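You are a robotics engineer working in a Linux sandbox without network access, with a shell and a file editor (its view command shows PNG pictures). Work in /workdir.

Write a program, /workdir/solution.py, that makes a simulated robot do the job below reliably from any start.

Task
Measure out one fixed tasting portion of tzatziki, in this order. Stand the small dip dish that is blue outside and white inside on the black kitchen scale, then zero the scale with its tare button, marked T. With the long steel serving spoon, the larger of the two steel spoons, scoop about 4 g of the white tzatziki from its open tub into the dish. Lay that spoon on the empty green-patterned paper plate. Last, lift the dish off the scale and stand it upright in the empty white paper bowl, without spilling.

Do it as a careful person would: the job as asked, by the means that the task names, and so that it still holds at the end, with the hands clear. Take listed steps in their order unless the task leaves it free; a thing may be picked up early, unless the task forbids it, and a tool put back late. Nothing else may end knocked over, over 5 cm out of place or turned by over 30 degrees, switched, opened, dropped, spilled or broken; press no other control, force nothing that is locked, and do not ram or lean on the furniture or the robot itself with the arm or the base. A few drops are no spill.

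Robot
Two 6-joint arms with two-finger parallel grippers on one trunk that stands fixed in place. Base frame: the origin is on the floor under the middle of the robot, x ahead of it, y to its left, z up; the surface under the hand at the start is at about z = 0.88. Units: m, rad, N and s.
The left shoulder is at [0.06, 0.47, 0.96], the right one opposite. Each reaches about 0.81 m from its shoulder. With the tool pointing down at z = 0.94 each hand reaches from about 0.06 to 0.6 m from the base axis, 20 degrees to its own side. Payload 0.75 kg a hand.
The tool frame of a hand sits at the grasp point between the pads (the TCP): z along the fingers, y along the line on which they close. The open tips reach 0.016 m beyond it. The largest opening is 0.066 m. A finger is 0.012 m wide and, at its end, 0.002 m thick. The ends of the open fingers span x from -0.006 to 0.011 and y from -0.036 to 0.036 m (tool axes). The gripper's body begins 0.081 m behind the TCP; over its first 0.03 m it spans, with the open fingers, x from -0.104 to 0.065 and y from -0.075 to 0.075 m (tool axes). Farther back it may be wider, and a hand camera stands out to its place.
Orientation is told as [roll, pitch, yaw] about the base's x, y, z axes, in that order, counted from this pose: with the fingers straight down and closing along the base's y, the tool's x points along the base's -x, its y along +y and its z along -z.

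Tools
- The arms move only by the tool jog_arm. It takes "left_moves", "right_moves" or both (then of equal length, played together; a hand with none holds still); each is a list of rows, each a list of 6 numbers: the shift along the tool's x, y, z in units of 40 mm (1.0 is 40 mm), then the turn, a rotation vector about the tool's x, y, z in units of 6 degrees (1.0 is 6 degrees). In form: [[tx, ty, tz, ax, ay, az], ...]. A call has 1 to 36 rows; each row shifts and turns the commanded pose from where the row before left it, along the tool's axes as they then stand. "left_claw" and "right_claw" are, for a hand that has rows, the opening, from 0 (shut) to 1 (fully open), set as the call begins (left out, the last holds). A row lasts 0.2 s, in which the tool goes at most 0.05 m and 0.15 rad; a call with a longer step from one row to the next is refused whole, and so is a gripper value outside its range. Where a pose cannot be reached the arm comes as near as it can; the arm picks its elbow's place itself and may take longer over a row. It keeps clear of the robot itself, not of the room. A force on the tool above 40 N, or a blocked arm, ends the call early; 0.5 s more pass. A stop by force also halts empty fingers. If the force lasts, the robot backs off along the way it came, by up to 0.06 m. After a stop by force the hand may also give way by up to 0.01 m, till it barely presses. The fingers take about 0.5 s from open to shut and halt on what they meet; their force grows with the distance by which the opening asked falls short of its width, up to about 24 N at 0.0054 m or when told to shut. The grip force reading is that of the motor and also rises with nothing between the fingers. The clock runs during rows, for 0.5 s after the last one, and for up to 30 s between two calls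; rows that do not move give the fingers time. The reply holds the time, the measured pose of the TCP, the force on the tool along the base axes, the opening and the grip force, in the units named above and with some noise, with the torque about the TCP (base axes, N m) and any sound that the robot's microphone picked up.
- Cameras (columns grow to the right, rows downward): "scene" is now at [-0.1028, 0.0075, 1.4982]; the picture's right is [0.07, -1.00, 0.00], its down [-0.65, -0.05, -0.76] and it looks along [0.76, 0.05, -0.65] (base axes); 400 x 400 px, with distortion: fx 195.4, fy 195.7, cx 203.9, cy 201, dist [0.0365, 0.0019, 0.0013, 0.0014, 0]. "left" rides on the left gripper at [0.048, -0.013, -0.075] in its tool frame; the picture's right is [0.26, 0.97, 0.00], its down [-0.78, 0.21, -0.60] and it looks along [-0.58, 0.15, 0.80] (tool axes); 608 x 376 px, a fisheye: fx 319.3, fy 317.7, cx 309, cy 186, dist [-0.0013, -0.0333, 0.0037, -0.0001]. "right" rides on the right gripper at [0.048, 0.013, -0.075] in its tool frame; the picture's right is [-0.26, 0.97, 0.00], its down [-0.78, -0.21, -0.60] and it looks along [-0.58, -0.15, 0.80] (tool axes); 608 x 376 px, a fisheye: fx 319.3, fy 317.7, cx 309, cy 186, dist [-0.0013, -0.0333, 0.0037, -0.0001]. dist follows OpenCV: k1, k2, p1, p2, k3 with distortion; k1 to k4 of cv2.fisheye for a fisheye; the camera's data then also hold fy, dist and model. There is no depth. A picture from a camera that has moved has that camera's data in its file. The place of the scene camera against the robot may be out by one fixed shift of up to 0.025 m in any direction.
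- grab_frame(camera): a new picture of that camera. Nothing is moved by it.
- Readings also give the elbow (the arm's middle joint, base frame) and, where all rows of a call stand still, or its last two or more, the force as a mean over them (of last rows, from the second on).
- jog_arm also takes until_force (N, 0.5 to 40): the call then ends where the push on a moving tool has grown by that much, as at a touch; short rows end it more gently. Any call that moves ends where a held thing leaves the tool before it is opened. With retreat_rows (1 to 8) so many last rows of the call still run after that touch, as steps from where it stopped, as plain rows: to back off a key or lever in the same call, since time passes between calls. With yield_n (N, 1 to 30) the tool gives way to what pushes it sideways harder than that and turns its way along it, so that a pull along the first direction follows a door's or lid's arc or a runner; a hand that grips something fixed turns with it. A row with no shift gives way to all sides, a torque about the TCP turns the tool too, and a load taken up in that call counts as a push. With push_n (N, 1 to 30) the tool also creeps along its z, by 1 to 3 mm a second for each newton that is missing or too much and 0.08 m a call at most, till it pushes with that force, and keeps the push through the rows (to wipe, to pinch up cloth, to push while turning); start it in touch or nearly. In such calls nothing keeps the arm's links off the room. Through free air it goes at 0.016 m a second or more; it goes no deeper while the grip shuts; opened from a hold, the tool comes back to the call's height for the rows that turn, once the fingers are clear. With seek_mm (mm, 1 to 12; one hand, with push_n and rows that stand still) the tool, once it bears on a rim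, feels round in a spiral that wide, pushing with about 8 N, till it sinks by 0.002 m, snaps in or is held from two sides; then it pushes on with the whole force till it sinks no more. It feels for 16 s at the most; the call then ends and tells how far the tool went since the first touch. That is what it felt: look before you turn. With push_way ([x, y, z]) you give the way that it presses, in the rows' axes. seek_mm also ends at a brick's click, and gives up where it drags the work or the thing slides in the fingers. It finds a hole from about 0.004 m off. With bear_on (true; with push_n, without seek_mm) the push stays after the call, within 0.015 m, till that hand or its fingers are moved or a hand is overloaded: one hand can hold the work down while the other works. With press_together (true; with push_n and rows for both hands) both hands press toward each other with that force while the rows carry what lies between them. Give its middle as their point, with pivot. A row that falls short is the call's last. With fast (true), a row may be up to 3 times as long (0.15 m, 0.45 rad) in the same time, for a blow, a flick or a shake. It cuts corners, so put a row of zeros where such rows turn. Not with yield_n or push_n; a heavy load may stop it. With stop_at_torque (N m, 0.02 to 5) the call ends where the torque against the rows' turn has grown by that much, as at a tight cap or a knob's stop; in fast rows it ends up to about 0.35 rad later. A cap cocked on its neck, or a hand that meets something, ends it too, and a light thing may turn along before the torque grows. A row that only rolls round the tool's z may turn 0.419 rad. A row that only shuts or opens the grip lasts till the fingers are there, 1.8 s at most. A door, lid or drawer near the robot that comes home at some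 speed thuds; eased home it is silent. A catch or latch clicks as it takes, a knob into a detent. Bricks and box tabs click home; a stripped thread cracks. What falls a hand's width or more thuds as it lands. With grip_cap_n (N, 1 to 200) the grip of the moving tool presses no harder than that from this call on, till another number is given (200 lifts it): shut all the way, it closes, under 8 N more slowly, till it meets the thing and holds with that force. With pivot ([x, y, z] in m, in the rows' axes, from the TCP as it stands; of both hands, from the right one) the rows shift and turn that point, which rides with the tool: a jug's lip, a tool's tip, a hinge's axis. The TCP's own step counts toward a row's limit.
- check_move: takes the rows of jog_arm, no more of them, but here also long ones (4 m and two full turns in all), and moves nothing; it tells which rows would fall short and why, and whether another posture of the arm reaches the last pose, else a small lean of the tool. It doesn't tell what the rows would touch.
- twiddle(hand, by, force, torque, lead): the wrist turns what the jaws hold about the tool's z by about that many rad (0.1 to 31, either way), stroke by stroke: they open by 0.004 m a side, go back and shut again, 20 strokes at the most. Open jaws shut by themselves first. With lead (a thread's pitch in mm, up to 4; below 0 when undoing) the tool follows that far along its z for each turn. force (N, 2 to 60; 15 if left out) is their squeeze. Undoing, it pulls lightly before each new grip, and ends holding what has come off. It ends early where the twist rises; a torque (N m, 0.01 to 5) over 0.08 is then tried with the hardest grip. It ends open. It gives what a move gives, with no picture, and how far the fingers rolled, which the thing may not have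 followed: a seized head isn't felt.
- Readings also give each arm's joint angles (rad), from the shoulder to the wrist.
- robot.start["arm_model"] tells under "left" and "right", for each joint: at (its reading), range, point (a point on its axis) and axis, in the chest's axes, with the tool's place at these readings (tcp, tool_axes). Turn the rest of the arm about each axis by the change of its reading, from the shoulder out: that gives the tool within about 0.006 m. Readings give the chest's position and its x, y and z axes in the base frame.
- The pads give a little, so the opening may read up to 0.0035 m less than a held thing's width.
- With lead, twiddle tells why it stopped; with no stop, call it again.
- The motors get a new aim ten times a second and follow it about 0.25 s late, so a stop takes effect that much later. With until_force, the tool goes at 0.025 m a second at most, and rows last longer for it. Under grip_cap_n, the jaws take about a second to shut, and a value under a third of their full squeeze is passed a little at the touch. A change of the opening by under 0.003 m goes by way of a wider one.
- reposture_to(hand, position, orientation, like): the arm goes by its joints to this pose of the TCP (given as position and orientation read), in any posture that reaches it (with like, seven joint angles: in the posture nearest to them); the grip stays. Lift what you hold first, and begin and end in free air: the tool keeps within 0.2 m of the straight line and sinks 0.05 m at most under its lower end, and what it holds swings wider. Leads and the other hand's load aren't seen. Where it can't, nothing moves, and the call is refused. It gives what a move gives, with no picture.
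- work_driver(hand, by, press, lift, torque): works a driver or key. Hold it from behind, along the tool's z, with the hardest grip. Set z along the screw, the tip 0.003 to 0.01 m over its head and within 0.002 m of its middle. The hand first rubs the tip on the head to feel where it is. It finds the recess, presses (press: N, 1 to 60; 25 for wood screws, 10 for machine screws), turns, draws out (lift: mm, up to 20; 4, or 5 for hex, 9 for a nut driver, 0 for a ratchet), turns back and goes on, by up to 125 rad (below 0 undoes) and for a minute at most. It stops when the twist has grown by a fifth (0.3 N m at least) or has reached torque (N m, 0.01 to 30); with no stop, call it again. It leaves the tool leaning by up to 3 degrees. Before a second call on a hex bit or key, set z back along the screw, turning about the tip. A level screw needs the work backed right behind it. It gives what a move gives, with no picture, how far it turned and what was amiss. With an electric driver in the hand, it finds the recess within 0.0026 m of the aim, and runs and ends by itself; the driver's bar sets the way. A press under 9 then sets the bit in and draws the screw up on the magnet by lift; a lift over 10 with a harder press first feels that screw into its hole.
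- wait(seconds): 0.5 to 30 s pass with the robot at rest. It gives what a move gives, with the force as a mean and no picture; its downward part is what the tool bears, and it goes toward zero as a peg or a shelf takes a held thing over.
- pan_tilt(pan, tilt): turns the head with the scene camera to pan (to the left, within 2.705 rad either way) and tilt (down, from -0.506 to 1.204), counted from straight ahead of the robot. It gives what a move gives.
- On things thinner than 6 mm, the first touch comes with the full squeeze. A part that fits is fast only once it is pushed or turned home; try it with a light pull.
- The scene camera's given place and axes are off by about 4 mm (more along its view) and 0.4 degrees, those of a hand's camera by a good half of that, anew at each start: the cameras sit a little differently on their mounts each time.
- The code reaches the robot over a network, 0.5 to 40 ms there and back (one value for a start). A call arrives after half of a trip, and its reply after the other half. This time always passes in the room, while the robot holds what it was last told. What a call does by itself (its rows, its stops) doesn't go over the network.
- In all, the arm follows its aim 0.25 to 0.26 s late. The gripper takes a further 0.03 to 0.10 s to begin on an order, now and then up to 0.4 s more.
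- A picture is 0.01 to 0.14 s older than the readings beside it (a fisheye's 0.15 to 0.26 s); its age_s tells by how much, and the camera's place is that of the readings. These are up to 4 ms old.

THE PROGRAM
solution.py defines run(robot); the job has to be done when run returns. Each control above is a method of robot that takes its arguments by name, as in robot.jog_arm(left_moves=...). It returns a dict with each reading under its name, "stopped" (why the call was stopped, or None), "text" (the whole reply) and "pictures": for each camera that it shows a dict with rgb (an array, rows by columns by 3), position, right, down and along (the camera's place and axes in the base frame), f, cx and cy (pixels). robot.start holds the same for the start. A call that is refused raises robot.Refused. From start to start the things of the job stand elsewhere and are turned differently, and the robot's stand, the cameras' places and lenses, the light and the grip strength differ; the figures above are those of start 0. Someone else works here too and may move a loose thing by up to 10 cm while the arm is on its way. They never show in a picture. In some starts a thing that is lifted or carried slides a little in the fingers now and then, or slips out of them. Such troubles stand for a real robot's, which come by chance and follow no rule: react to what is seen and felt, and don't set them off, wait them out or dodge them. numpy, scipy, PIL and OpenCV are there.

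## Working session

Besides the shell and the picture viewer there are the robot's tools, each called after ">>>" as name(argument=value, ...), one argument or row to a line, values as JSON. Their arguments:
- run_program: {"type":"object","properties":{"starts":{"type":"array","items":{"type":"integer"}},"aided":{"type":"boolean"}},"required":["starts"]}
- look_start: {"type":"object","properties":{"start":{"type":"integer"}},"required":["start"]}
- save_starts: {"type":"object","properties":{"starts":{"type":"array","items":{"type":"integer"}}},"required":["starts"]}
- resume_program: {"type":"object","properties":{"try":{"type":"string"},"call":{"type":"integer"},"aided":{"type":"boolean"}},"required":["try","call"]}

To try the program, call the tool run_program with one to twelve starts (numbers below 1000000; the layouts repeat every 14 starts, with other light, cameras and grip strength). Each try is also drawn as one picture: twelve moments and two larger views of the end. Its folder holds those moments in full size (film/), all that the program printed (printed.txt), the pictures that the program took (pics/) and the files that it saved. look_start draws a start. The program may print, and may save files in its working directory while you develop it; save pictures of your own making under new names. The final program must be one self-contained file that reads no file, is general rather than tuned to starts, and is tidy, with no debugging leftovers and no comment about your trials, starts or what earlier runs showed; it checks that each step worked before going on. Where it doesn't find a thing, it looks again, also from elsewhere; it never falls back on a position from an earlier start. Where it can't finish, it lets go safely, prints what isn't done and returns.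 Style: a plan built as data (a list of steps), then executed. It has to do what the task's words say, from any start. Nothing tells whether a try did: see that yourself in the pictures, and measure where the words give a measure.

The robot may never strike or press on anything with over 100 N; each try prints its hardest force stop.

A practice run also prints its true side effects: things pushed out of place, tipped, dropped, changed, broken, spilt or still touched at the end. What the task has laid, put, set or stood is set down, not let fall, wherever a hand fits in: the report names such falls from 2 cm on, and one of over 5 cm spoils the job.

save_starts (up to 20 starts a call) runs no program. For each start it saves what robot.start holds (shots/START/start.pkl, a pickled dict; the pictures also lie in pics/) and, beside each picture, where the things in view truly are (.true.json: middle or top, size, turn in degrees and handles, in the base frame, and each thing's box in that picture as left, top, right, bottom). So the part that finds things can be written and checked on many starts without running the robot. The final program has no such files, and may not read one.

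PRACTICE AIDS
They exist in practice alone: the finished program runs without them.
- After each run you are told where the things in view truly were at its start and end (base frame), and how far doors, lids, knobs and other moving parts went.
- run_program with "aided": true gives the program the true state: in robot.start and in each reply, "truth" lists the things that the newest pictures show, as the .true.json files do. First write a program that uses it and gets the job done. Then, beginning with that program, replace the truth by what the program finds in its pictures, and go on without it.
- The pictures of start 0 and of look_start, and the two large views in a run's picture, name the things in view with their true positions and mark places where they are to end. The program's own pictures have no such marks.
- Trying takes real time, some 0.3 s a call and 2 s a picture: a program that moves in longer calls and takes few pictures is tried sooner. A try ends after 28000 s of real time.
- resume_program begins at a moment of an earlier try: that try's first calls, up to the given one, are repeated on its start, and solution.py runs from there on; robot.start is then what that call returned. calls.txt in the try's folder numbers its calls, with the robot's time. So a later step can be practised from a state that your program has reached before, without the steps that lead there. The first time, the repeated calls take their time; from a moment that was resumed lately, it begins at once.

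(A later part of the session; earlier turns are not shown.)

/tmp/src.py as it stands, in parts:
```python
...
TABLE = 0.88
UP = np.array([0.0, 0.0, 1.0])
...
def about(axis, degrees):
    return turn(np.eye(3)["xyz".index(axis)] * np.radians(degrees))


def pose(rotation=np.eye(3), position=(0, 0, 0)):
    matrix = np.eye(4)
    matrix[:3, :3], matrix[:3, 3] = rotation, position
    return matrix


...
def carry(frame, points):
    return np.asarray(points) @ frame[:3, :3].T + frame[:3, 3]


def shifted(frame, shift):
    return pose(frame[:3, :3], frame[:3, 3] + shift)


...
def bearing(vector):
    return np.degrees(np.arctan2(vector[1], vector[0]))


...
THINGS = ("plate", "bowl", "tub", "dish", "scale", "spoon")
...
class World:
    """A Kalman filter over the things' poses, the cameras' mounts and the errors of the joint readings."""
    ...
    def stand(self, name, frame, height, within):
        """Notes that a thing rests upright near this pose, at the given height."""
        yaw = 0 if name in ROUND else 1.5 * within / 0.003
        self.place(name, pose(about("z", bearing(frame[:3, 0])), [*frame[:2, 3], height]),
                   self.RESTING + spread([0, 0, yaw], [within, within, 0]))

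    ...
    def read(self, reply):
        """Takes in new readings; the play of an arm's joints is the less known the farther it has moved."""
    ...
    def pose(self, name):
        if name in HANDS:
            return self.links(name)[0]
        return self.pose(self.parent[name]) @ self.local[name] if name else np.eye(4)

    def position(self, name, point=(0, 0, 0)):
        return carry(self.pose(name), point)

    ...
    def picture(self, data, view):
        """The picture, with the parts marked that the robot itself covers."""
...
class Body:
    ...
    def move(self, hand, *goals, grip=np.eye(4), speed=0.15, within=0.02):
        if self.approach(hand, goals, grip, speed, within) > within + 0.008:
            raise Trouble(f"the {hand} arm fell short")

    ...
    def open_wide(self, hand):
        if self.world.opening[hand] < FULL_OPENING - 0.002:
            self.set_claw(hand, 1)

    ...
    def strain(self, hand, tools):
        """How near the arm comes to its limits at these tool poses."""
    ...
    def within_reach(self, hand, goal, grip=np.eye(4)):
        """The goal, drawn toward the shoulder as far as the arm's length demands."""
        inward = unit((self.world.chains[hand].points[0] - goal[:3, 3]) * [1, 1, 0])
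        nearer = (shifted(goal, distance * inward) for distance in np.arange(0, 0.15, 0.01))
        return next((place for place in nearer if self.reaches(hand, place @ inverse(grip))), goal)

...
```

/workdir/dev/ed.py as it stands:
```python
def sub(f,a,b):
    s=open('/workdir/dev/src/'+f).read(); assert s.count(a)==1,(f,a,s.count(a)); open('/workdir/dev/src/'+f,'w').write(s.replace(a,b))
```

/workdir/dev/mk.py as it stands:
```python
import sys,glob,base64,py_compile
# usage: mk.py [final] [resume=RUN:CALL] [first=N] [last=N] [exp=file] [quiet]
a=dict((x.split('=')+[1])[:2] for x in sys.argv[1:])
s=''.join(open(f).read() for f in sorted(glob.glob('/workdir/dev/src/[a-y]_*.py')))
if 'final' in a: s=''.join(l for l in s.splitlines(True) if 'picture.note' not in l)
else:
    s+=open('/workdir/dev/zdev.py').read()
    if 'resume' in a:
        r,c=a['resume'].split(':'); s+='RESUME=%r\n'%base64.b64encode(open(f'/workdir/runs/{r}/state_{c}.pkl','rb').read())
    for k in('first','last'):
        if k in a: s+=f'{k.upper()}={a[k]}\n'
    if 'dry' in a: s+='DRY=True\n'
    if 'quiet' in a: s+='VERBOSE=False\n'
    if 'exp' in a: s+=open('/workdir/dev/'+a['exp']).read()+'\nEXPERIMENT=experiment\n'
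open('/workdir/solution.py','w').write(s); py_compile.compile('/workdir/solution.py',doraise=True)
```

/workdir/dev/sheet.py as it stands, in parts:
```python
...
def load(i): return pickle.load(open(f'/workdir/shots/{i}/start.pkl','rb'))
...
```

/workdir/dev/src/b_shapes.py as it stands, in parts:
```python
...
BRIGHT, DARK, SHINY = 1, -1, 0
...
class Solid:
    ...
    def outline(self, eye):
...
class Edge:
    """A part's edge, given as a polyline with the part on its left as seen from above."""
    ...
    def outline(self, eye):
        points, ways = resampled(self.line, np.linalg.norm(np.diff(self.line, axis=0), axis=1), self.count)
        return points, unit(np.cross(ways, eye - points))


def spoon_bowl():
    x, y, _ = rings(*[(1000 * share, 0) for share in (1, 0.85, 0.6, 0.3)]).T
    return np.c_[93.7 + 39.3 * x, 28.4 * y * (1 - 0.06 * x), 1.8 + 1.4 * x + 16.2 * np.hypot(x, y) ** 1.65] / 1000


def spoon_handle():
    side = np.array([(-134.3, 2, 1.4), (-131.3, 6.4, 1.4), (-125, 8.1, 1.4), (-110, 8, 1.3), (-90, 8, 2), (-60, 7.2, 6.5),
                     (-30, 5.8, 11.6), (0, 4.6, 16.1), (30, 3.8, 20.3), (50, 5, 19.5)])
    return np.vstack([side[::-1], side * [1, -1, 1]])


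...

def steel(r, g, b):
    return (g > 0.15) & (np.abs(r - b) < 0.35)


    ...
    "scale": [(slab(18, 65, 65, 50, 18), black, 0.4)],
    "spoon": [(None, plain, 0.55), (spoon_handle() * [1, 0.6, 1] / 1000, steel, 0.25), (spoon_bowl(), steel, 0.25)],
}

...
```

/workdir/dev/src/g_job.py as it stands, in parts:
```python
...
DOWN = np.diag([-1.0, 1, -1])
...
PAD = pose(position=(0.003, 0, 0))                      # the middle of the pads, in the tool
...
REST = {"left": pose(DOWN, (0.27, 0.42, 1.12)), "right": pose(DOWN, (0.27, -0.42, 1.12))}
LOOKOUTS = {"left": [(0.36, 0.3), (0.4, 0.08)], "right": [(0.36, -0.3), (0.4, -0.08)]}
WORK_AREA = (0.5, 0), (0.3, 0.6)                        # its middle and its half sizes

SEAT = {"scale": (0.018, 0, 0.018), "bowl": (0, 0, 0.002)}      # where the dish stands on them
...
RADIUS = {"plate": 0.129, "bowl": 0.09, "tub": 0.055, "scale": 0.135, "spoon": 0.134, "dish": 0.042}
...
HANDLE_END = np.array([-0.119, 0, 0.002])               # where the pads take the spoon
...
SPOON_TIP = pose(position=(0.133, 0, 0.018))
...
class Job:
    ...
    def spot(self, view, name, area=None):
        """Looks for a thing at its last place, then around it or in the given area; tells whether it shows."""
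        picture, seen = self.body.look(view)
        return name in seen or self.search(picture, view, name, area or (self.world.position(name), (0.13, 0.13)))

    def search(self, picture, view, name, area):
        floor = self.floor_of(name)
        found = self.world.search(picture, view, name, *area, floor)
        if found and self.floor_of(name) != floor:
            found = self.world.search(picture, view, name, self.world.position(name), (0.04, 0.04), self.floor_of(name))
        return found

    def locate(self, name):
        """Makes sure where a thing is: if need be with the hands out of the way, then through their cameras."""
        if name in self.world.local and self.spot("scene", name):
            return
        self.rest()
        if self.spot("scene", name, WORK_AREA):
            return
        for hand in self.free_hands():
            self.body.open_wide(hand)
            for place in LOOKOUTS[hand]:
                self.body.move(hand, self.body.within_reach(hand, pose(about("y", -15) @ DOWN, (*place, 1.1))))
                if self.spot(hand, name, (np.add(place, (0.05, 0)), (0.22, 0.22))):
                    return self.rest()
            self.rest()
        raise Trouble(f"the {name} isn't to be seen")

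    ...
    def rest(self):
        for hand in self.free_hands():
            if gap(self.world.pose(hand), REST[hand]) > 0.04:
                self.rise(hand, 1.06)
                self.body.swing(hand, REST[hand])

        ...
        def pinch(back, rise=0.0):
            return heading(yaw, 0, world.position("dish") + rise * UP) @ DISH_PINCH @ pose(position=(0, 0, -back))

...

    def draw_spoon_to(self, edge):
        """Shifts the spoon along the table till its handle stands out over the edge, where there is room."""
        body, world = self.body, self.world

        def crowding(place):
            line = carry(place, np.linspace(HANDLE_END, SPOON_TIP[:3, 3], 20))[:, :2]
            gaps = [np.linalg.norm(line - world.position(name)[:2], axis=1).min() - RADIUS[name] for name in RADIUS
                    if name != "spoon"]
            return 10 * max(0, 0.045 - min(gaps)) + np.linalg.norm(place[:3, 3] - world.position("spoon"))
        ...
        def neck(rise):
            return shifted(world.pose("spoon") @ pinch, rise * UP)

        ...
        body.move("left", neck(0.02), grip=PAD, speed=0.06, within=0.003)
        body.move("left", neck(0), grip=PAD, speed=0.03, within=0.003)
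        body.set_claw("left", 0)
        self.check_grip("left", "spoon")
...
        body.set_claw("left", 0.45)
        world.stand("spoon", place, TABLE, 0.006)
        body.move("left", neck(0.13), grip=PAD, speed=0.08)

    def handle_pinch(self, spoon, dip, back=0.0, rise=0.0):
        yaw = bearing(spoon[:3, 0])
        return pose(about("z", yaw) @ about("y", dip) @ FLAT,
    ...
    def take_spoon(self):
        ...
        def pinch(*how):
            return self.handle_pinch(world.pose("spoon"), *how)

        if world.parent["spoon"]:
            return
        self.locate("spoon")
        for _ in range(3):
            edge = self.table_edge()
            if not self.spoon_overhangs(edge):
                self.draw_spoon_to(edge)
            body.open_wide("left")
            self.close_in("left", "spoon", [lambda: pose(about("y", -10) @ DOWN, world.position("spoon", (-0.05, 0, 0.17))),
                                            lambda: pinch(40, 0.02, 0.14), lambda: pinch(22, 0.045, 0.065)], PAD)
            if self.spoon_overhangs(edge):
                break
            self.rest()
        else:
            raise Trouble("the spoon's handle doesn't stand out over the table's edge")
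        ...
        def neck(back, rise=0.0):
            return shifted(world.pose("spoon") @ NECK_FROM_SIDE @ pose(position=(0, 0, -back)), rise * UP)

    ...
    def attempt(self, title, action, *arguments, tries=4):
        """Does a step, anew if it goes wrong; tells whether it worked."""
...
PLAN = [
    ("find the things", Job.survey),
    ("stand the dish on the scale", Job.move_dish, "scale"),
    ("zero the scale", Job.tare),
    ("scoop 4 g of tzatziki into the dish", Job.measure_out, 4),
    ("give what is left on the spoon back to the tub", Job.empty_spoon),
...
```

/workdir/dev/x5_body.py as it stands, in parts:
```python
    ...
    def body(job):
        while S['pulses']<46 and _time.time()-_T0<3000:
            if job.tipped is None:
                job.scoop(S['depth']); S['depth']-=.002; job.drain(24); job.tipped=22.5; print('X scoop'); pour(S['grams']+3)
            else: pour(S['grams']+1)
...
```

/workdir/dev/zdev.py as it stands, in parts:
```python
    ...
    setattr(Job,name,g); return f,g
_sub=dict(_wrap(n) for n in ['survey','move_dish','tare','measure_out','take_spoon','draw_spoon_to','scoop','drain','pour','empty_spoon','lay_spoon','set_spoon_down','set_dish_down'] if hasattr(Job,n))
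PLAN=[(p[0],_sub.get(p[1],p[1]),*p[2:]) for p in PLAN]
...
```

```bash
cd /workdir/dev; sed -n 284,316p src/g_job.py; cat > e1.py <<'E'
from ed import sub
sub('b_shapes.py','''def steel(r, g, b):
    return (g > 0.15) & (np.abs(r - b) < 0.35)
''','''def gleaming(r, g, b):
    return (g > 0.1) & (np.abs(r - b) < 0.35)


def mirroring(r, g, b):
    return (np.abs(g) > 0.15) & (np.abs(r - b) < 0.35)
''')
sub('b_shapes.py','''    "spoon": [(None, plain, 0.55), (spoon_handle() * [1, 0.6, 1] / 1000, steel, 0.25), (spoon_bowl(), steel, 0.25)],
''','''    "spoon": [(None, plain, 0.65), (spoon_bowl(), mirroring, 0.38), (spoon_bowl(), gleaming, 0.18),
              (Edge(SHINY, 48, spoon_handle() * [1, 0.6, 1]).outline(UP)[0], gleaming, 0.18)],
''')
sub('g_job.py','''LOOKOUTS = {"left": [(0.36, 0.3), (0.4, 0.08)], "right": [(0.36, -0.3), (0.4, -0.08)]}
WORK_AREA = (0.5, 0), (0.3, 0.6)                        # its middle and its half sizes
''','''WORK_AREA = (0.46, 0), (0.29, 0.55)                     # its middle and its half sizes
LOOKOUTS = np.array([(0.36, 0.28), (0.36, 0.1), (0.55, 0.1), (0.55, 0.28)])     # places for the left hand to look at
''')
sub('g_job.py','''            self.body.open_wide(hand)
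            for place in LOOKOUTS[hand]:
                self.body.move(hand, self.body.within_reach(hand, pose(about("y", -15) @ DOWN, (*place, 1.1))))
                if self.spot(hand, name, (np.add(place, (0.05, 0)), (0.22, 0.22))):
                    return self.rest()
''','''            side = np.sign(REST[hand][1, 3])
            last = [self.world.position(name)[:2]] if name in self.world.local else []
            self.body.open_wide(hand)
            for x, y in [place for place in last if side * place[1] > -0.05] + list(LOOKOUTS * [1, side]):
                self.body.move(hand, self.body.within_reach(hand, pose(DOWN, (max(0.2, x - 0.17), y, 1.12))))
                if self.spot(hand, name, ((x, y), (0.17, 0.17))):
                    return self.rest()
''')
sub('g_job.py','''        body.move("left", neck(0.13), grip=PAD, speed=0.08)

    def handle_pinch''','''        body.move("left", neck(0.13), grip=PAD, speed=0.08)
        self.rest()

    def handle_pinch''')
E
python3 e1.py
cat > y5.py <<'E'
# real search on all moved-spoon scene looks + first looks
from off import *
from multiprocessing import Pool
import os,re
def job(a):
    run,i=a; L=pickle.load(open(f'{run}/log.pkl','rb')); w=World(load(int(run.split('start')[1])%14))
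    for h,d in pickle.load(open(sorted(glob.glob(f'{run}/state_*.pkl'))[0],'rb'))['chains'].items(): w.chains[h].__dict__.update(d)
    r=L[i]; t=r['truth'].get('serving spoon'); out=[]
    for area in (WORK_AREA,(np.add(t['centre'][:2],(-.05,.03)),(.13,.13)),(np.add(t['centre'][:2],(.04,-.06)),(.13,.13))):
        w.__dict__.update(pickle.loads(r['before'])); pic=w.picture(r['data'],r['view'])
        ok=w.search(pic,'scene','spoon',*area); P=w.pose('spoon') if ok else None
        out.append('%.0f/%.0f'%(np.linalg.norm(P[:2,3]-t['centre'][:2])*1000,bearing(P[:3,0])-t['yaw']) if ok else 'NONE')
    return run[14:],i,t.get('tilt',0),out
J=[]
for run in sorted(glob.glob('/workdir/runs/0[4567]*_start*')):
    if not os.path.exists(run+'/log.pkl') or run[14:17]<'047': continue
    txt=open(run+'/printed.txt').read(); m=re.search(r'MOVED serving spoon \[\d*\. *[-\d]*\. 890',txt)
    if m:
        k=re.search(r'  L(\d+) c\d+ t\d+ scene',txt[m.end():])
        if k: J.append((run,int(k[1])))
    elif run[14:17] in('064','063','055'): J.append((run,0))
if __name__=='__main__':
  with Pool(2) as p:
    for x in p.imap(job,J): print(*x)
E
time python3 y5.py
```

```text
        body, world = self.body, self.world

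        def crowding(place):
            line = carry(place, np.linspace(HANDLE_END, SPOON_TIP[:3, 3], 20))[:, :2]
            gaps = [np.linalg.norm(line - world.position(name)[:2], axis=1).min() - RADIUS[name] for name in RADIUS
                    if name != "spoon"]
            return 10 * max(0, 0.045 - min(gaps)) + np.linalg.norm(place[:3, 3] - world.position("spoon"))

        def awkwardness(pinch):
            return body.strain("left", [shifted(world.pose("spoon") @ pinch, 0.06 * UP), place @ pinch]) + pinch[0, 2] ** 2

        def neck(rise):
            return shifted(world.pose("spoon") @ pinch, rise * UP)

        place = min((pose(position=(edge - 0.028 - HANDLE_END[0], y, TABLE)) for y in np.arange(0.02, 0.3, 0.01)),
                    key=crowding)
        pinch = min((pose(about("y", lean) @ about("z", flip) @ DOWN, SPOON_NECK)
                     for lean in range(-36, 37, 12) for flip in (0, 180)), key=awkwardness)
        body.open_wide("left")
        self.close_in("left", "spoon", [lambda: neck(0.13), lambda: neck(0.06)], PAD)
        body.set_claw("left", 0.45)
        body.move("left", neck(0.02), grip=PAD, speed=0.06, within=0.003)
        body.move("left", neck(0), grip=PAD, speed=0.03, within=0.003)
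        body.set_claw("left", 0)
        self.check_grip("left", "spoon")
        body.move("left", neck(0.008), shifted(place @ pinch, 0.008 * UP), grip=PAD, speed=0.04, within=0.004)
        body.move("left", place @ pinch, grip=PAD, speed=0.02, within=0.004)
        body.set_claw("left", 0.45)
        world.stand("spoon", place, TABLE, 0.006)
        body.move("left", neck(0.13), grip=PAD, speed=0.08)

    def handle_pinch(self, spoon, dip, back=0.0, rise=0.0):
        yaw = bearing(spoon[:3, 0])
047_start14 20 0 ['5/2', '5/2', '10/2']
047_start18 20 3 ['3/1', '3/1', '3/1']
051_start1 8 3 ['20/1', '19/1', '20/1']
052_start2 13 12 ['NONE', 'NONE', 'NONE']
053_start2 16 0 ['10/-0', '11/-1', '10/-1']
054_start1 8 3 ['2/2', '2/2', '3/2']
054_start3 8 17 ['11/-1', '12/-1', '11/-1']
055_start1 21 3 ['6/2', '6/2', '6/2']
055_start12 0 0 ['25/0', '25/0', '25/-0']
055_start13 0 0 ['12/1', '12/1', '12/1']
055_start14 0 0 ['12/1', '12/1', '11/1']
055_start17 0 0 ['16/1', '16/1', '16/1']
055_start18 0 0 ['16/0', '17/0', '16/0']
055_start2 0 0 ['29/0', '29/0', '29/0']
055_start5 0 0 ['14/-0', '15/-0', '16/-0']
055_start8 0 0 ['14/0', '14/0', '14/0']
055_start9 0 0 ['26/0', '27/-0', '26/0']
057_start12 8 3 ['6/0', '7/-0', '6/0']
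057_start3 9 0 ['12/1', '14/1', '15/1']
058_start2 8 0 ['2/2', '2/2', '2/2']
058_start7 9 17 ['2/-0', '2/-0', '2/-0']
061_start10 10 0 ['6/-1', '6/-1', '5/-1']
061_start9 8 0 ['12/1', '11/1', '11/1']
063_start1 0 0 ['17/0', '18/1', '17/0']
063_start10 0 0 ['11/1', '11/1', '10/1']
063_start11 0 0 ['17/0', '17/-0', '17/0']
063_start12 0 0 ['25/0', '25/0', '25/-0']
063_start13 0 0 ['12/1', '12/1', '12/1']
063_start14 0 0 ['13/1', '13/1', '11/1']
063_start18 0 0 ['16/0', '17/0', '16/0']
063_start2 0 0 ['29/0', '28/0', '29/0']
063_start3 0 0 ['21/0', '21/0', '21/0']
063_start5 0 0 ['16/-0', '14/-0', '14/-0']
063_start8 0 0 ['13/0', '13/1', '14/0']
063_start9 0 0 ['27/-0', '27/-0', '27/-0']
064_start100 0 0 ['16/1', '16/1', '16/1']
064_start101 0 0 ['14/1', '14/1', '13/1']
064_start102 21 17 ['5/-1', '5/-0', '5/-1']
064_start103 0 0 ['16/0', '16/0', '16/0']
064_start104 21 0 ['5/3', '5/3', '5/3']
064_start105 0 0 ['20/1', '20/1', '18/1']
064_start106 0 0 ['11/-0', '12/0', '12/0']
064_start107 0 0 ['15/1', '15/1', '16/1']
064_start108 0 0 ['13/1', '12/1', '13/1']
064_start109 0 0 ['8/1', '8/0', '8/0']
064_start110 0 0 ['15/-0', '15/-0', '15/-0']
064_start111 0 0 ['11/0', '11/0', '11/0']
real	0m50.332s
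user	1m25.525s
sys	0m3.042s
```

```bash
cd /workdir/dev; cat sn.py; cat > e1.py <<'E'
from ed import sub
s=open('src/g_job.py').read()
a=s.index('    def draw_spoon_to'); b=s.index('        pinch = min((pose(about("y", lean)')
s=s[:a]+'''    def room_at(self, edge):
        """The nearest free place for the spoon at which its handle stands out over the table's edge."""
        def crowding(place):
            line = carry(place, np.linspace(HANDLE_END, SPOON_TIP[:3, 3], 20))[:, :2]
            room = min(np.linalg.norm(line - self.world.position(name)[:2], axis=1).min() - RADIUS[name]
                       for name in THINGS if name != "spoon")
            return 10 * max(0, 0.045 - room) + np.linalg.norm(place[:3, 3] - self.world.position("spoon"))

        return min((pose(position=(edge - 0.028 - HANDLE_END[0], y, TABLE)) for y in np.arange(0.02, 0.3, 0.01)),
                   key=crowding)

    def shift_spoon(self, place):
        """Takes the spoon by its neck, from above, to another place on the table."""
        body, world = self.body, self.world

        def awkwardness(pinch):
            tools = [shifted(world.pose("spoon") @ pinch, 0.06 * UP), place @ pinch]
            return body.strain("left", tools) + pinch[0, 2] ** 2

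        def neck(rise):
            return shifted(world.pose("spoon") @ pinch, rise * UP)

'''+s[b:]
s=s.replace('self.draw_spoon_to(edge)','self.shift_spoon(self.room_at(edge))')
open('src/g_job.py','w').write(s)
E
python3 e1.py; sed -i "s/'draw_spoon_to'/'shift_spoon'/" zdev.py
cat > x6_body.py <<'E'
def experiment(job):
    w,b=job.world,job.body; rng=np.random.default_rng(int(abs(w.joints['left'].sum())*1e6)%100000)
    job.attempt(*PLAN[0]); home=w.pose('spoon')
    for _ in range(200):
        d=rng.uniform([.03,-.08],[.1,.08]); place=pose(about('z',rng.uniform(-20,20)),home[:3,3]+[*d,0]); place[2,3]=TABLE
        line=carry(place,np.linspace(HANDLE_END,SPOON_TIP[:3,3],20))[:,:2]
        if np.linalg.norm(d)<.1 and min(np.linalg.norm(line-w.position(n)[:2],axis=1).min()-RADIUS[n]*(.8 if n=='scale' else 1) for n in THINGS if n!='spoon')>.032: break
    print('X place',d*1000,bearing(place[:3,0]))
    job.attempt('setup',Job.shift_spoon,place,tries=2); w.stand('spoon',home,TABLE,.003)
    print('X take',job.attempt('take',Job.take_spoon))
    print('X lay',job.attempt('lay',Job.lay_spoon))
E
cat sn.py x6_body.py > x6.py; python3 mk.py exp=x6.py
```

```text
_ST={0: [np.float64(-0.1028), np.float64(0.0075), np.float64(1.4982)], 1: [np.float64(-0.1194), np.float64(0.0147), np.float64(1.4759)], 2: [np.float64(-0.1114), np.float64(-0.0005), np.float64(1.4842)], 3: [np.float64(-0.1234), np.float64(0.012), np.float64(1.4714)], 4: [np.float64(-0.1279), np.float64(0.0151), np.float64(1.4676)], 5: [np.float64(-0.1098), np.float64(0.0055), np.float64(1.4867)], 6: [np.float64(-0.1147), np.float64(0.003), np.float64(1.48)], 7: [np.float64(-0.1065), np.float64(0.0025), np.float64(1.4916)], 8: [np.float64(-0.127), np.float64(0.0054), np.float64(1.4672)], 9: [np.float64(-0.1122),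 np.float64(0.0094), np.float64(1.484)], 10: [np.float64(-0.0994), np.float64(0.01), np.float64(1.5054)], 11: [np.float64(-0.1088), np.float64(-0.0034), np.float64(1.488)], 12: [np.float64(-0.1192), np.float64(0.0161), np.float64(1.4764)], 13: [np.float64(-0.1223), np.float64(0.0033), np.float64(1.4716)], 14: [np.float64(-0.1138), np.float64(0.0042), np.float64(1.4813)], 15: [np.float64(-0.1172), np.float64(0.0155), np.float64(1.4786)], 16: [np.float64(-0.1127), np.float64(0.0031), np.float64(1.4827)], 17: [np.float64(-0.118), np.float64(0.0105), np.float64(1.4769)], 18: [np.float64(-0.1096), np.float64(0.0175), np.float64(1.489)], 19: [np.float64(-0.1108), np.float64(0.0073), np.float64(1.4855)]}
def start_no(job):
    p=np.array(job.body.robot.start["pictures"]["scene"]["position"]); return min(_ST,key=lambda n:np.abs(p-_ST[n]).max())
```

>>> run_program(
  starts=[122,136,150,112,113,114,115,118,119,120,121,123],
  aided=true,
)

```text
start 122: the program ran to its end; ended at 57 s after 44 calls; force stops 0; side effects: none; picture: runs/065_start122/film.png
truly, at the start (base frame, m): dip dish middle [0.438, -0.074, 0.895], turned 104.0 degrees; kitchen scale pan top [0.648, -0.2, 0.898], turned -90.0 degrees; kitchen scale tare button middle [0.544, -0.255, 0.899], slid to -0.0 (shut 0.0, open 0.002); serving spoon middle [0.465, 0.083, 0.89], turned 0.0 degrees; tzatziki tub middle [0.63, 0.0, 0.914], turned -90.0 degrees; paper plate middle [0.501, 0.346, 0.891], turned -44.0 degrees; paper bowl middle [0.46, -0.34, 0.901], turned -90.0 degrees; kitchen scale middle [0.63, -0.2, 0.889], turned -90.0 degrees
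truly, at the end (base frame, m): dip dish middle [0.438, -0.074, 0.895], turned 104.0 degrees; kitchen scale pan top [0.648, -0.2, 0.898], turned -90.0 degrees; serving spoon middle [0.468, 0.324, 0.903], turned 30.0 degrees; tzatziki tub middle [0.63, 0.0, 0.914], turned -90.0 degrees; paper plate middle [0.509, 0.35, 0.891], turned -45.0 degrees; paper bowl middle [0.46, -0.34, 0.901], turned -90.0 degrees
truly, parts that move: kitchen scale tare button slides from 0 (shut) to 2 (open) mm: -0 at the start, -0 to -0 on the way, -0 at the end
.......................................................................................................................................................................................................................................................................................................................................................................................................................................................................................................................................................................................................................................................................................................................................................................................................................................................................................................................................................................................................................................................................................................................................................................................................................................................................................................................................................................................................................................................................................................................................................................................................................................................................................................................................................................................................................................................................................................................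............................................................................................................................................................................................................................................................................................................................................................................................................................................................................................................................................................................................................................................................................

start 136: the program ran to its end; ended at 143 s after 88 calls; force stops 0; side effects: none; picture: runs/065_start136/film.png
truly, at the start (base frame, m): dip dish middle [0.438, -0.074, 0.895], turned 104.0 degrees; kitchen scale pan top [0.648, -0.2, 0.898], turned -90.0 degrees; kitchen scale tare button middle [0.544, -0.255, 0.899], slid to -0.0 (shut 0.0, open 0.002); serving spoon middle [0.465, 0.083, 0.89], turned 0.0 degrees; tzatziki tub middle [0.63, 0.0, 0.914], turned -90.0 degrees; paper plate middle [0.501, 0.346, 0.891], turned -44.0 degrees; paper bowl middle [0.46, -0.34, 0.901], turned -90.0 degrees; kitchen scale middle [0.63, -0.2, 0.889], turned -90.0 degrees
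truly, at the end (base frame, m): dip dish middle [0.438, -0.074, 0.895], turned 104.0 degrees; kitchen scale pan top [0.648, -0.2, 0.898], turned -90.0 degrees; serving spoon middle [0.469, 0.325, 0.903], turned 30.0 degrees; tzatziki tub middle [0.63, 0.0, 0.914], turned -90.0 degrees; paper plate middle [0.509, 0.35, 0.891], turned -44.0 degrees; paper bowl middle [0.46, -0.34, 0.901], turned -90.0 degrees
truly, parts that move: kitchen scale tare button slides from 0 (shut) to 2 (open) mm: -0 at the start, -0 to -0 on the way, -0 at the end
.......................................................................................................................................................................................................................................................................................................................................................................................................................................................................................................................................................................................................................................................................................................................................................................................................................................................................................................................................................................................................................................................................................................................................................................................................................................................................................................................................................................................................................................................................................................................................................................................................................................................................................................................................................................................................................................................................................................................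............................................................................................................................................................................................................................................................................................................................................................................................................................................................................................................................................................................................................................................................................

start 150: the program ran to its end; ended at 61 s after 58 calls; force stops 0; side effects: none; picture: runs/065_start150/film.png
truly, at the start (base frame, m): dip dish middle [0.438, -0.074, 0.895], turned 104.0 degrees; kitchen scale pan top [0.648, -0.2, 0.898], turned -90.0 degrees; kitchen scale tare button middle [0.544, -0.255, 0.899], slid to -0.0 (shut 0.0, open 0.002); serving spoon middle [0.465, 0.083, 0.89], turned 0.0 degrees; tzatziki tub middle [0.63, 0.0, 0.914], turned -90.0 degrees; paper plate middle [0.501, 0.346, 0.891], turned -44.0 degrees; paper bowl middle [0.46, -0.34, 0.901], turned -90.0 degrees; kitchen scale middle [0.63, -0.2, 0.889], turned -90.0 degrees
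truly, at the end (base frame, m): dip dish middle [0.438, -0.074, 0.895], turned 104.0 degrees; kitchen scale pan top [0.648, -0.2, 0.898], turned -90.0 degrees; serving spoon middle [0.534, 0.101, 0.891], turned -2.0 degrees; tzatziki tub middle [0.63, 0.0, 0.914], turned -90.0 degrees; paper plate middle [0.501, 0.346, 0.891], turned -44.0 degrees; paper bowl middle [0.46, -0.34, 0.901], turned -90.0 degrees
truly, parts that move: kitchen scale tare button slides from 0 (shut) to 2 (open) mm: -0 at the start, -0 to -0 on the way, -0 at the end
......................................................................................................................................................................................................................................................................................................................................................................................................................................................................................................................................................................................................................................................................................................................................................................................................................................................................................................................................................................................................................................................................................................................................................................................................................................................................................................................................................................................................................................................................................................................................................................................................................................................................................................................................................................................................................................................................................................................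.............................................................................................................................................................................................................................................................................................................................................................................................................................................................................................................................................................................................................................................................................

start 112: the program ran to its end; ended at 111 s after 78 calls; force stops 0; side effects: none; picture: runs/065_start112/film.png
truly, at the start (base frame, m): dip dish middle [0.316, -0.06, 0.895], turned 111.0 degrees; kitchen scale pan top [0.548, -0.15, 0.898], turned -90.0 degrees; kitchen scale tare button middle [0.444, -0.205, 0.899], slid to -0.0 (shut 0.0, open 0.002); serving spoon middle [0.365, 0.133, 0.89], turned 0.0 degrees; tzatziki tub middle [0.544, 0.027, 0.914], turned -4.0 degrees; paper plate middle [0.368, 0.309, 0.891], turned 1.0 degrees; paper bowl middle [0.36, -0.29, 0.901], turned -90.0 degrees; kitchen scale middle [0.53, -0.15, 0.889], turned -90.0 degrees
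truly, at the end (base frame, m): dip dish middle [0.316, -0.06, 0.895], turned 111.0 degrees; kitchen scale pan top [0.548, -0.15, 0.898], turned -90.0 degrees; serving spoon middle [0.342, 0.294, 0.903], turned 31.0 degrees; tzatziki tub middle [0.544, 0.027, 0.914], turned -4.0 degrees; paper plate middle [0.379, 0.315, 0.891], turned 0.0 degrees; paper bowl middle [0.36, -0.29, 0.901], turned -90.0 degrees; kitchen scale middle [0.53, -0.15, 0.889], turned -90.0 degrees
truly, parts that move: kitchen scale tare button slides from 0 (shut) to 2 (open) mm: -0 at the start, -0 to -0 on the way, -0 at the end
.....................................................................................................................................................................................................................................................................................................................................................................................................................................................................................................................................................................................................................................................................................................................................................................................................................................................................................................................................................................................................................................................................................................................................................................................................................................................................................................................................................................................................................................................................................................................................................................................................................................................................................................................................................................................................................................................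..............................................................................................................................................................................................................................................................................................................................................................................................................................................................................................................................................................................................................................................................................................................................................

start 113: the program ran to its end; ended at 108 s after 75 calls; force stops 0; side effects: none; picture: runs/065_start113/film.png
truly, at the start (base frame, m): dip dish middle [0.302, -0.028, 0.895], turned 179.0 degrees; kitchen scale pan top [0.498, -0.15, 0.898], turned -90.0 degrees; kitchen scale tare button middle [0.394, -0.205, 0.899], slid to -0.0 (shut 0.0, open 0.002); serving spoon middle [0.315, 0.133, 0.89], turned 0.0 degrees; tzatziki tub middle [0.496, 0.02, 0.914], turned 97.0 degrees; paper plate middle [0.371, 0.425, 0.891], turned -17.0 degrees; paper bowl middle [0.31, -0.29, 0.901], turned -90.0 degrees; kitchen scale middle [0.48, -0.15, 0.889], turned -90.0 degrees
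truly, at the end (base frame, m): dip dish middle [0.302, -0.028, 0.895], turned 179.0 degrees; kitchen scale pan top [0.498, -0.15, 0.898], turned -90.0 degrees; serving spoon middle [0.345, 0.405, 0.903], turned 40.0 degrees; tzatziki tub middle [0.496, 0.02, 0.914], turned 97.0 degrees; paper plate middle [0.378, 0.432, 0.891], turned -16.0 degrees; paper bowl middle [0.31, -0.29, 0.901], turned -90.0 degrees; kitchen scale middle [0.48, -0.15, 0.889], turned -90.0 degrees
truly, parts that move: kitchen scale tare button slides from 0 (shut) to 2 (open) mm: -0 at the start, -0 to -0 on the way, -0 at the end
...................................................................................................................................................................................................................................................................................................................................................................................................................................................................................................................................................................................................................................................................................................................................................................................................................................................................................................................................................................................................................................................................................................................................................................................................................................................................................................................................................................................................................................................................................................................................................................................................................................................................................................................................................................................................................................................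................................................................................................................................................................................................................................................................................................................................................................................................................................................................................................................................................................................................................................................................................................................................................

start 114: the program ran to its end; ended at 131 s after 96 calls; force stops 1, the hardest at 49 N; side effects: none; picture: runs/065_start114/film.png
truly, at the start (base frame, m): dip dish middle [0.287, -0.058, 0.895], turned 33.0 degrees; kitchen scale pan top [0.498, -0.2, 0.898], turned -90.0 degrees; kitchen scale tare button middle [0.394, -0.255, 0.899], slid to -0.0 (shut 0.0, open 0.002); serving spoon middle [0.315, 0.083, 0.89], turned 0.0 degrees; tzatziki tub middle [0.536, 0.029, 0.914], turned 83.0 degrees; paper plate middle [0.383, 0.314, 0.891], turned -82.0 degrees; paper bowl middle [0.31, -0.34, 0.901], turned -90.0 degrees; kitchen scale middle [0.48, -0.2, 0.889], turned -90.0 degrees
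truly, at the end (base frame, m): dip dish middle [0.287, -0.058, 0.895], turned 33.0 degrees; kitchen scale pan top [0.498, -0.2, 0.898], turned -90.0 degrees; serving spoon middle [0.346, 0.293, 0.903], turned 30.0 degrees; tzatziki tub middle [0.536, 0.029, 0.914], turned 83.0 degrees; paper plate middle [0.383, 0.313, 0.891], turned -83.0 degrees; paper bowl middle [0.31, -0.34, 0.901], turned -90.0 degrees; kitchen scale middle [0.48, -0.2, 0.889], turned -90.0 degrees
truly, parts that move: kitchen scale tare button slides from 0 (shut) to 2 (open) mm: -0 at the start, -0 to -0 on the way, -0 at the end
.....................................................................................................................................................................................................................................................................................................................................................................................................................................................................................................................................................................................................................................................................................................................................................................................................................................................................................................................................................................................................................................................................................................................................................................................................................................................................................................................................................................................................................................................................................................................................................................................................................................................................................................................................................................................................................................................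..............................................................................................................................................................................................................................................................................................................................................................................................................................................................................................................................................................................................................................................................................................................................................

start 115: the program ran to its end; ended at 99 s after 73 calls; force stops 0; side effects: none; picture: runs/065_start115/film.png
truly, at the start (base frame, m): dip dish middle [0.268, 0.035, 0.895], turned -114.0 degrees; kitchen scale pan top [0.498, -0.1, 0.898], turned -90.0 degrees; kitchen scale tare button middle [0.394, -0.155, 0.899], slid to -0.0 (shut 0.0, open 0.002); serving spoon middle [0.315, 0.183, 0.89], turned 0.0 degrees; tzatziki tub middle [0.51, 0.067, 0.914], turned -167.0 degrees; paper plate middle [0.396, 0.373, 0.891], turned -178.0 degrees; paper bowl middle [0.31, -0.24, 0.901], turned -90.0 degrees; kitchen scale middle [0.48, -0.1, 0.889], turned -90.0 degrees
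truly, at the end (base frame, m): dip dish middle [0.268, 0.035, 0.895], turned -114.0 degrees; kitchen scale pan top [0.498, -0.1, 0.898], turned -90.0 degrees; kitchen scale tare button middle [0.394, -0.155, 0.899], slid to -0.0 (shut 0.0, open 0.002); serving spoon middle [0.36, 0.354, 0.903], turned 30.0 degrees; tzatziki tub middle [0.51, 0.067, 0.914], turned -167.0 degrees; paper plate middle [0.405, 0.378, 0.891], turned -178.0 degrees; paper bowl middle [0.31, -0.24, 0.901], turned -90.0 degrees
truly, parts that move: kitchen scale tare button slides from 0 (shut) to 2 (open) mm: -0 at the start, -0 to -0 on the way, -0 at the end
.....................................................................................................................................................................................................................................................................................................................................................................................................................................................................................................................................................................................................................................................................................................................................................................................................................................................................................................................................................................................................................................................................................................................................................................................................................................................................................................................................................................................................................................................................................................................................................................................................................................................................................................................................................................................................................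..............................................................................................................................................................................................................................................................................................................................................................................................................................................................................................................................................................................................................................................................................................................................................................................

start 118: the program ran to its end; ended at 114 s after 76 calls; force stops 0; side effects: none; picture: runs/065_start118/film.png
truly, at the start (base frame, m): dip dish middle [0.284, -0.179, 0.895], turned 81.0 degrees; kitchen scale pan top [0.498, -0.2, 0.898], turned -90.0 degrees; kitchen scale tare button middle [0.394, -0.255, 0.899], slid to -0.0 (shut 0.0, open 0.002); serving spoon middle [0.315, 0.083, 0.89], turned 0.0 degrees; tzatziki tub middle [0.559, -0.001, 0.914], turned 76.0 degrees; paper plate middle [0.352, 0.306, 0.891], turned -4.0 degrees; paper bowl middle [0.31, -0.34, 0.901], turned -90.0 degrees; kitchen scale middle [0.48, -0.2, 0.889], turned -90.0 degrees
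truly, at the end (base frame, m): dip dish middle [0.284, -0.179, 0.895], turned 81.0 degrees; kitchen scale pan top [0.498, -0.2, 0.898], turned -90.0 degrees; serving spoon middle [0.305, 0.281, 0.902], turned 32.0 degrees; tzatziki tub middle [0.559, -0.001, 0.914], turned 76.0 degrees; paper plate middle [0.362, 0.312, 0.891], turned -6.0 degrees; paper bowl middle [0.31, -0.34, 0.901], turned -90.0 degrees; kitchen scale middle [0.48, -0.2, 0.889], turned -90.0 degrees
truly, parts that move: kitchen scale tare button slides from 0 (shut) to 2 (open) mm: -0 at the start, -0 to -0 on the way, -0 at the end
.....................................................................................................................................................................................................................................................................................................................................................................................................................................................................................................................................................................................................................................................................................................................................................................................................................................................................................................................................................................................................................................................................................................................................................................................................................................................................................................................................................................................................................................................................................................................................................................................................................................................................................................................................................................................................................................................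..............................................................................................................................................................................................................................................................................................................................................................................................................................................................................................................................................................................................................................................................................................................................................

start 119: the program ran to its end; ended at 135 s after 85 calls; force stops 0; side effects: none; picture: runs/065_start119/film.png
truly, at the start (base frame, m): dip dish middle [0.28, -0.113, 0.895], turned -45.0 degrees; kitchen scale pan top [0.498, -0.2, 0.898], turned -90.0 degrees; kitchen scale tare button middle [0.394, -0.255, 0.899], slid to -0.0 (shut 0.0, open 0.002); serving spoon middle [0.315, 0.083, 0.89], turned 0.0 degrees; tzatziki tub middle [0.525, 0.02, 0.914], turned 0.0 degrees; paper plate middle [0.352, 0.29, 0.891], turned 162.0 degrees; paper bowl middle [0.31, -0.34, 0.901], turned -90.0 degrees; kitchen scale middle [0.48, -0.2, 0.889], turned -90.0 degrees
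truly, at the end (base frame, m): dip dish middle [0.28, -0.113, 0.895], turned -45.0 degrees; kitchen scale pan top [0.498, -0.2, 0.898], turned -90.0 degrees; serving spoon middle [0.323, 0.268, 0.903], turned 29.0 degrees; tzatziki tub middle [0.525, 0.02, 0.914], turned 0.0 degrees; paper plate middle [0.36, 0.294, 0.891], turned 161.0 degrees; paper bowl middle [0.31, -0.34, 0.901], turned -90.0 degrees; kitchen scale middle [0.48, -0.2, 0.889], turned -90.0 degrees
truly, parts that move: kitchen scale tare button slides from 0 (shut) to 2 (open) mm: -0 at the start, -0 to -0 on the way, -0 at the end
........................................................................................................................................................................................................................................................................................................................................................................................................................................................................................................................................................................................................................................................................................................................................................................................................................................................................................................................................................................................................................................................................................................................................................................................................................................................................................................................................................................................................................................................................................................................................................................................................................................................................................................................................................................................................................................................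...........................................................................................................................................................................................................................................................................................................................................................................................................................................................................................................................................................................................................................................................................................................................................

start 120: the program ran to its end; ended at 109 s after 78 calls; force stops 0; side effects: none; picture: runs/065_start120/film.png
truly, at the start (base frame, m): dip dish middle [0.264, -0.086, 0.895], turned 157.0 degrees; kitchen scale pan top [0.498, -0.2, 0.898], turned -90.0 degrees; kitchen scale tare button middle [0.394, -0.255, 0.899], slid to -0.0 (shut 0.0, open 0.002); serving spoon middle [0.315, 0.083, 0.89], turned 0.0 degrees; tzatziki tub middle [0.48, 0.0, 0.914], turned -90.0 degrees; paper plate middle [0.352, 0.34, 0.891], turned 63.0 degrees; paper bowl middle [0.31, -0.34, 0.901], turned -90.0 degrees; kitchen scale middle [0.48, -0.2, 0.889], turned -90.0 degrees
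truly, at the end (base frame, m): dip dish middle [0.264, -0.086, 0.895], turned 157.0 degrees; kitchen scale pan top [0.498, -0.2, 0.898], turned -90.0 degrees; serving spoon middle [0.319, 0.309, 0.903], turned 33.0 degrees; tzatziki tub middle [0.48, 0.0, 0.914], turned -90.0 degrees; paper plate middle [0.351, 0.336, 0.891], turned 62.0 degrees; paper bowl middle [0.31, -0.34, 0.901], turned -90.0 degrees; kitchen scale middle [0.48, -0.2, 0.889], turned -90.0 degrees
truly, parts that move: kitchen scale tare button slides from 0 (shut) to 2 (open) mm: -0 at the start, -0 to -0 on the way, -0 at the end
.......................................................................................................................................................................................................................................................................................................................................................................................................................................................................................................................................................................................................................................................................................................................................................................................................................................................................................................................................................................................................................................................................................................................................................................................................................................................................................................................................................................................................................................................................................................................................................................................................................................................................................................................................................................................................................................................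............................................................................................................................................................................................................................................................................................................................................................................................................................................................................................................................................................................................................................................................................................................................................

start 121: the program ran to its end; ended at 101 s after 74 calls; force stops 0; side effects: none; picture: runs/065_start121/film.png
truly, at the start (base frame, m): dip dish middle [0.324, -0.083, 0.895], turned 135.0 degrees; kitchen scale pan top [0.548, -0.15, 0.898], turned -90.0 degrees; kitchen scale tare button middle [0.444, -0.205, 0.899], slid to -0.0 (shut 0.0, open 0.002); serving spoon middle [0.365, 0.133, 0.89], turned 0.0 degrees; tzatziki tub middle [0.592, 0.086, 0.914], turned -34.0 degrees; paper plate middle [0.389, 0.366, 0.891], turned -97.0 degrees; paper bowl middle [0.36, -0.29, 0.901], turned -90.0 degrees; kitchen scale middle [0.53, -0.15, 0.889], turned -90.0 degrees
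truly, at the end (base frame, m): dip dish middle [0.324, -0.083, 0.895], turned 135.0 degrees; kitchen scale pan top [0.548, -0.15, 0.898], turned -90.0 degrees; serving spoon middle [0.361, 0.351, 0.903], turned 30.0 degrees; tzatziki tub middle [0.603, 0.082, 0.914], turned -34.0 degrees; paper plate middle [0.398, 0.372, 0.891], turned -96.0 degrees; paper bowl middle [0.36, -0.29, 0.901], turned -90.0 degrees; kitchen scale middle [0.53, -0.15, 0.889], turned -90.0 degrees
truly, parts that move: kitchen scale tare button slides from 0 (shut) to 2 (open) mm: -0 at the start, -0 to -0 on the way, -0 at the end
.................................................................................................................................................................................................................................................................................................................................................................................................................................................................................................................................................................................................................................................................................................................................................................................................................................................................................................................................................................................................................................................................................................................................................................................................................................................................................................................................................................................................................................................................................................................................................................................................................................................................................................................................................................................................................................................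..................................................................................................................................................................................................................................................................................................................................................................................................................................................................................................................................................................................................................................................................................................................................................

start 123: the program ran to its end; ended at 125 s after 86 calls; force stops 0; side effects: none; picture: runs/065_start123/film.png
truly, at the start (base frame, m): dip dish middle [0.283, -0.212, 0.895], turned 88.0 degrees; kitchen scale pan top [0.498, -0.25, 0.898], turned -90.0 degrees; kitchen scale tare button middle [0.394, -0.305, 0.899], slid to -0.0 (shut 0.0, open 0.002); serving spoon middle [0.315, 0.033, 0.89], turned 0.0 degrees; tzatziki tub middle [0.559, -0.077, 0.914], turned 178.0 degrees; paper plate middle [0.37, 0.277, 0.891], turned 17.0 degrees; paper bowl middle [0.31, -0.39, 0.901], turned -90.0 degrees; kitchen scale middle [0.48, -0.25, 0.889], turned -90.0 degrees
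truly, at the end (base frame, m): dip dish middle [0.283, -0.212, 0.895], turned 88.0 degrees; kitchen scale pan top [0.498, -0.25, 0.898], turned -90.0 degrees; serving spoon middle [0.338, 0.257, 0.903], turned 30.0 degrees; tzatziki tub middle [0.559, -0.077, 0.914], turned 178.0 degrees; paper plate middle [0.374, 0.279, 0.891], turned 15.0 degrees; paper bowl middle [0.31, -0.39, 0.901], turned -90.0 degrees; kitchen scale middle [0.48, -0.25, 0.889], turned -90.0 degrees
truly, parts that move: kitchen scale tare button slides from 0 (shut) to 2 (open) mm: -0 at the start, -0 to -0 on the way, -0 at the end
..................................................................................................................................................................................................................................................................................................................................................................................................................................................................................................................................................................................................................................................................................................................................................................................................................................................................................................................................................................................................................................................................................................................................................................................................................................................................................................................................................................................................................................................................................................................................................................................................................................................................................................................................................................................................................................................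.................................................................................................................................................................................................................................................................................................................................................................................................................................................................................................................................................................................................................................................................................................................................................
```

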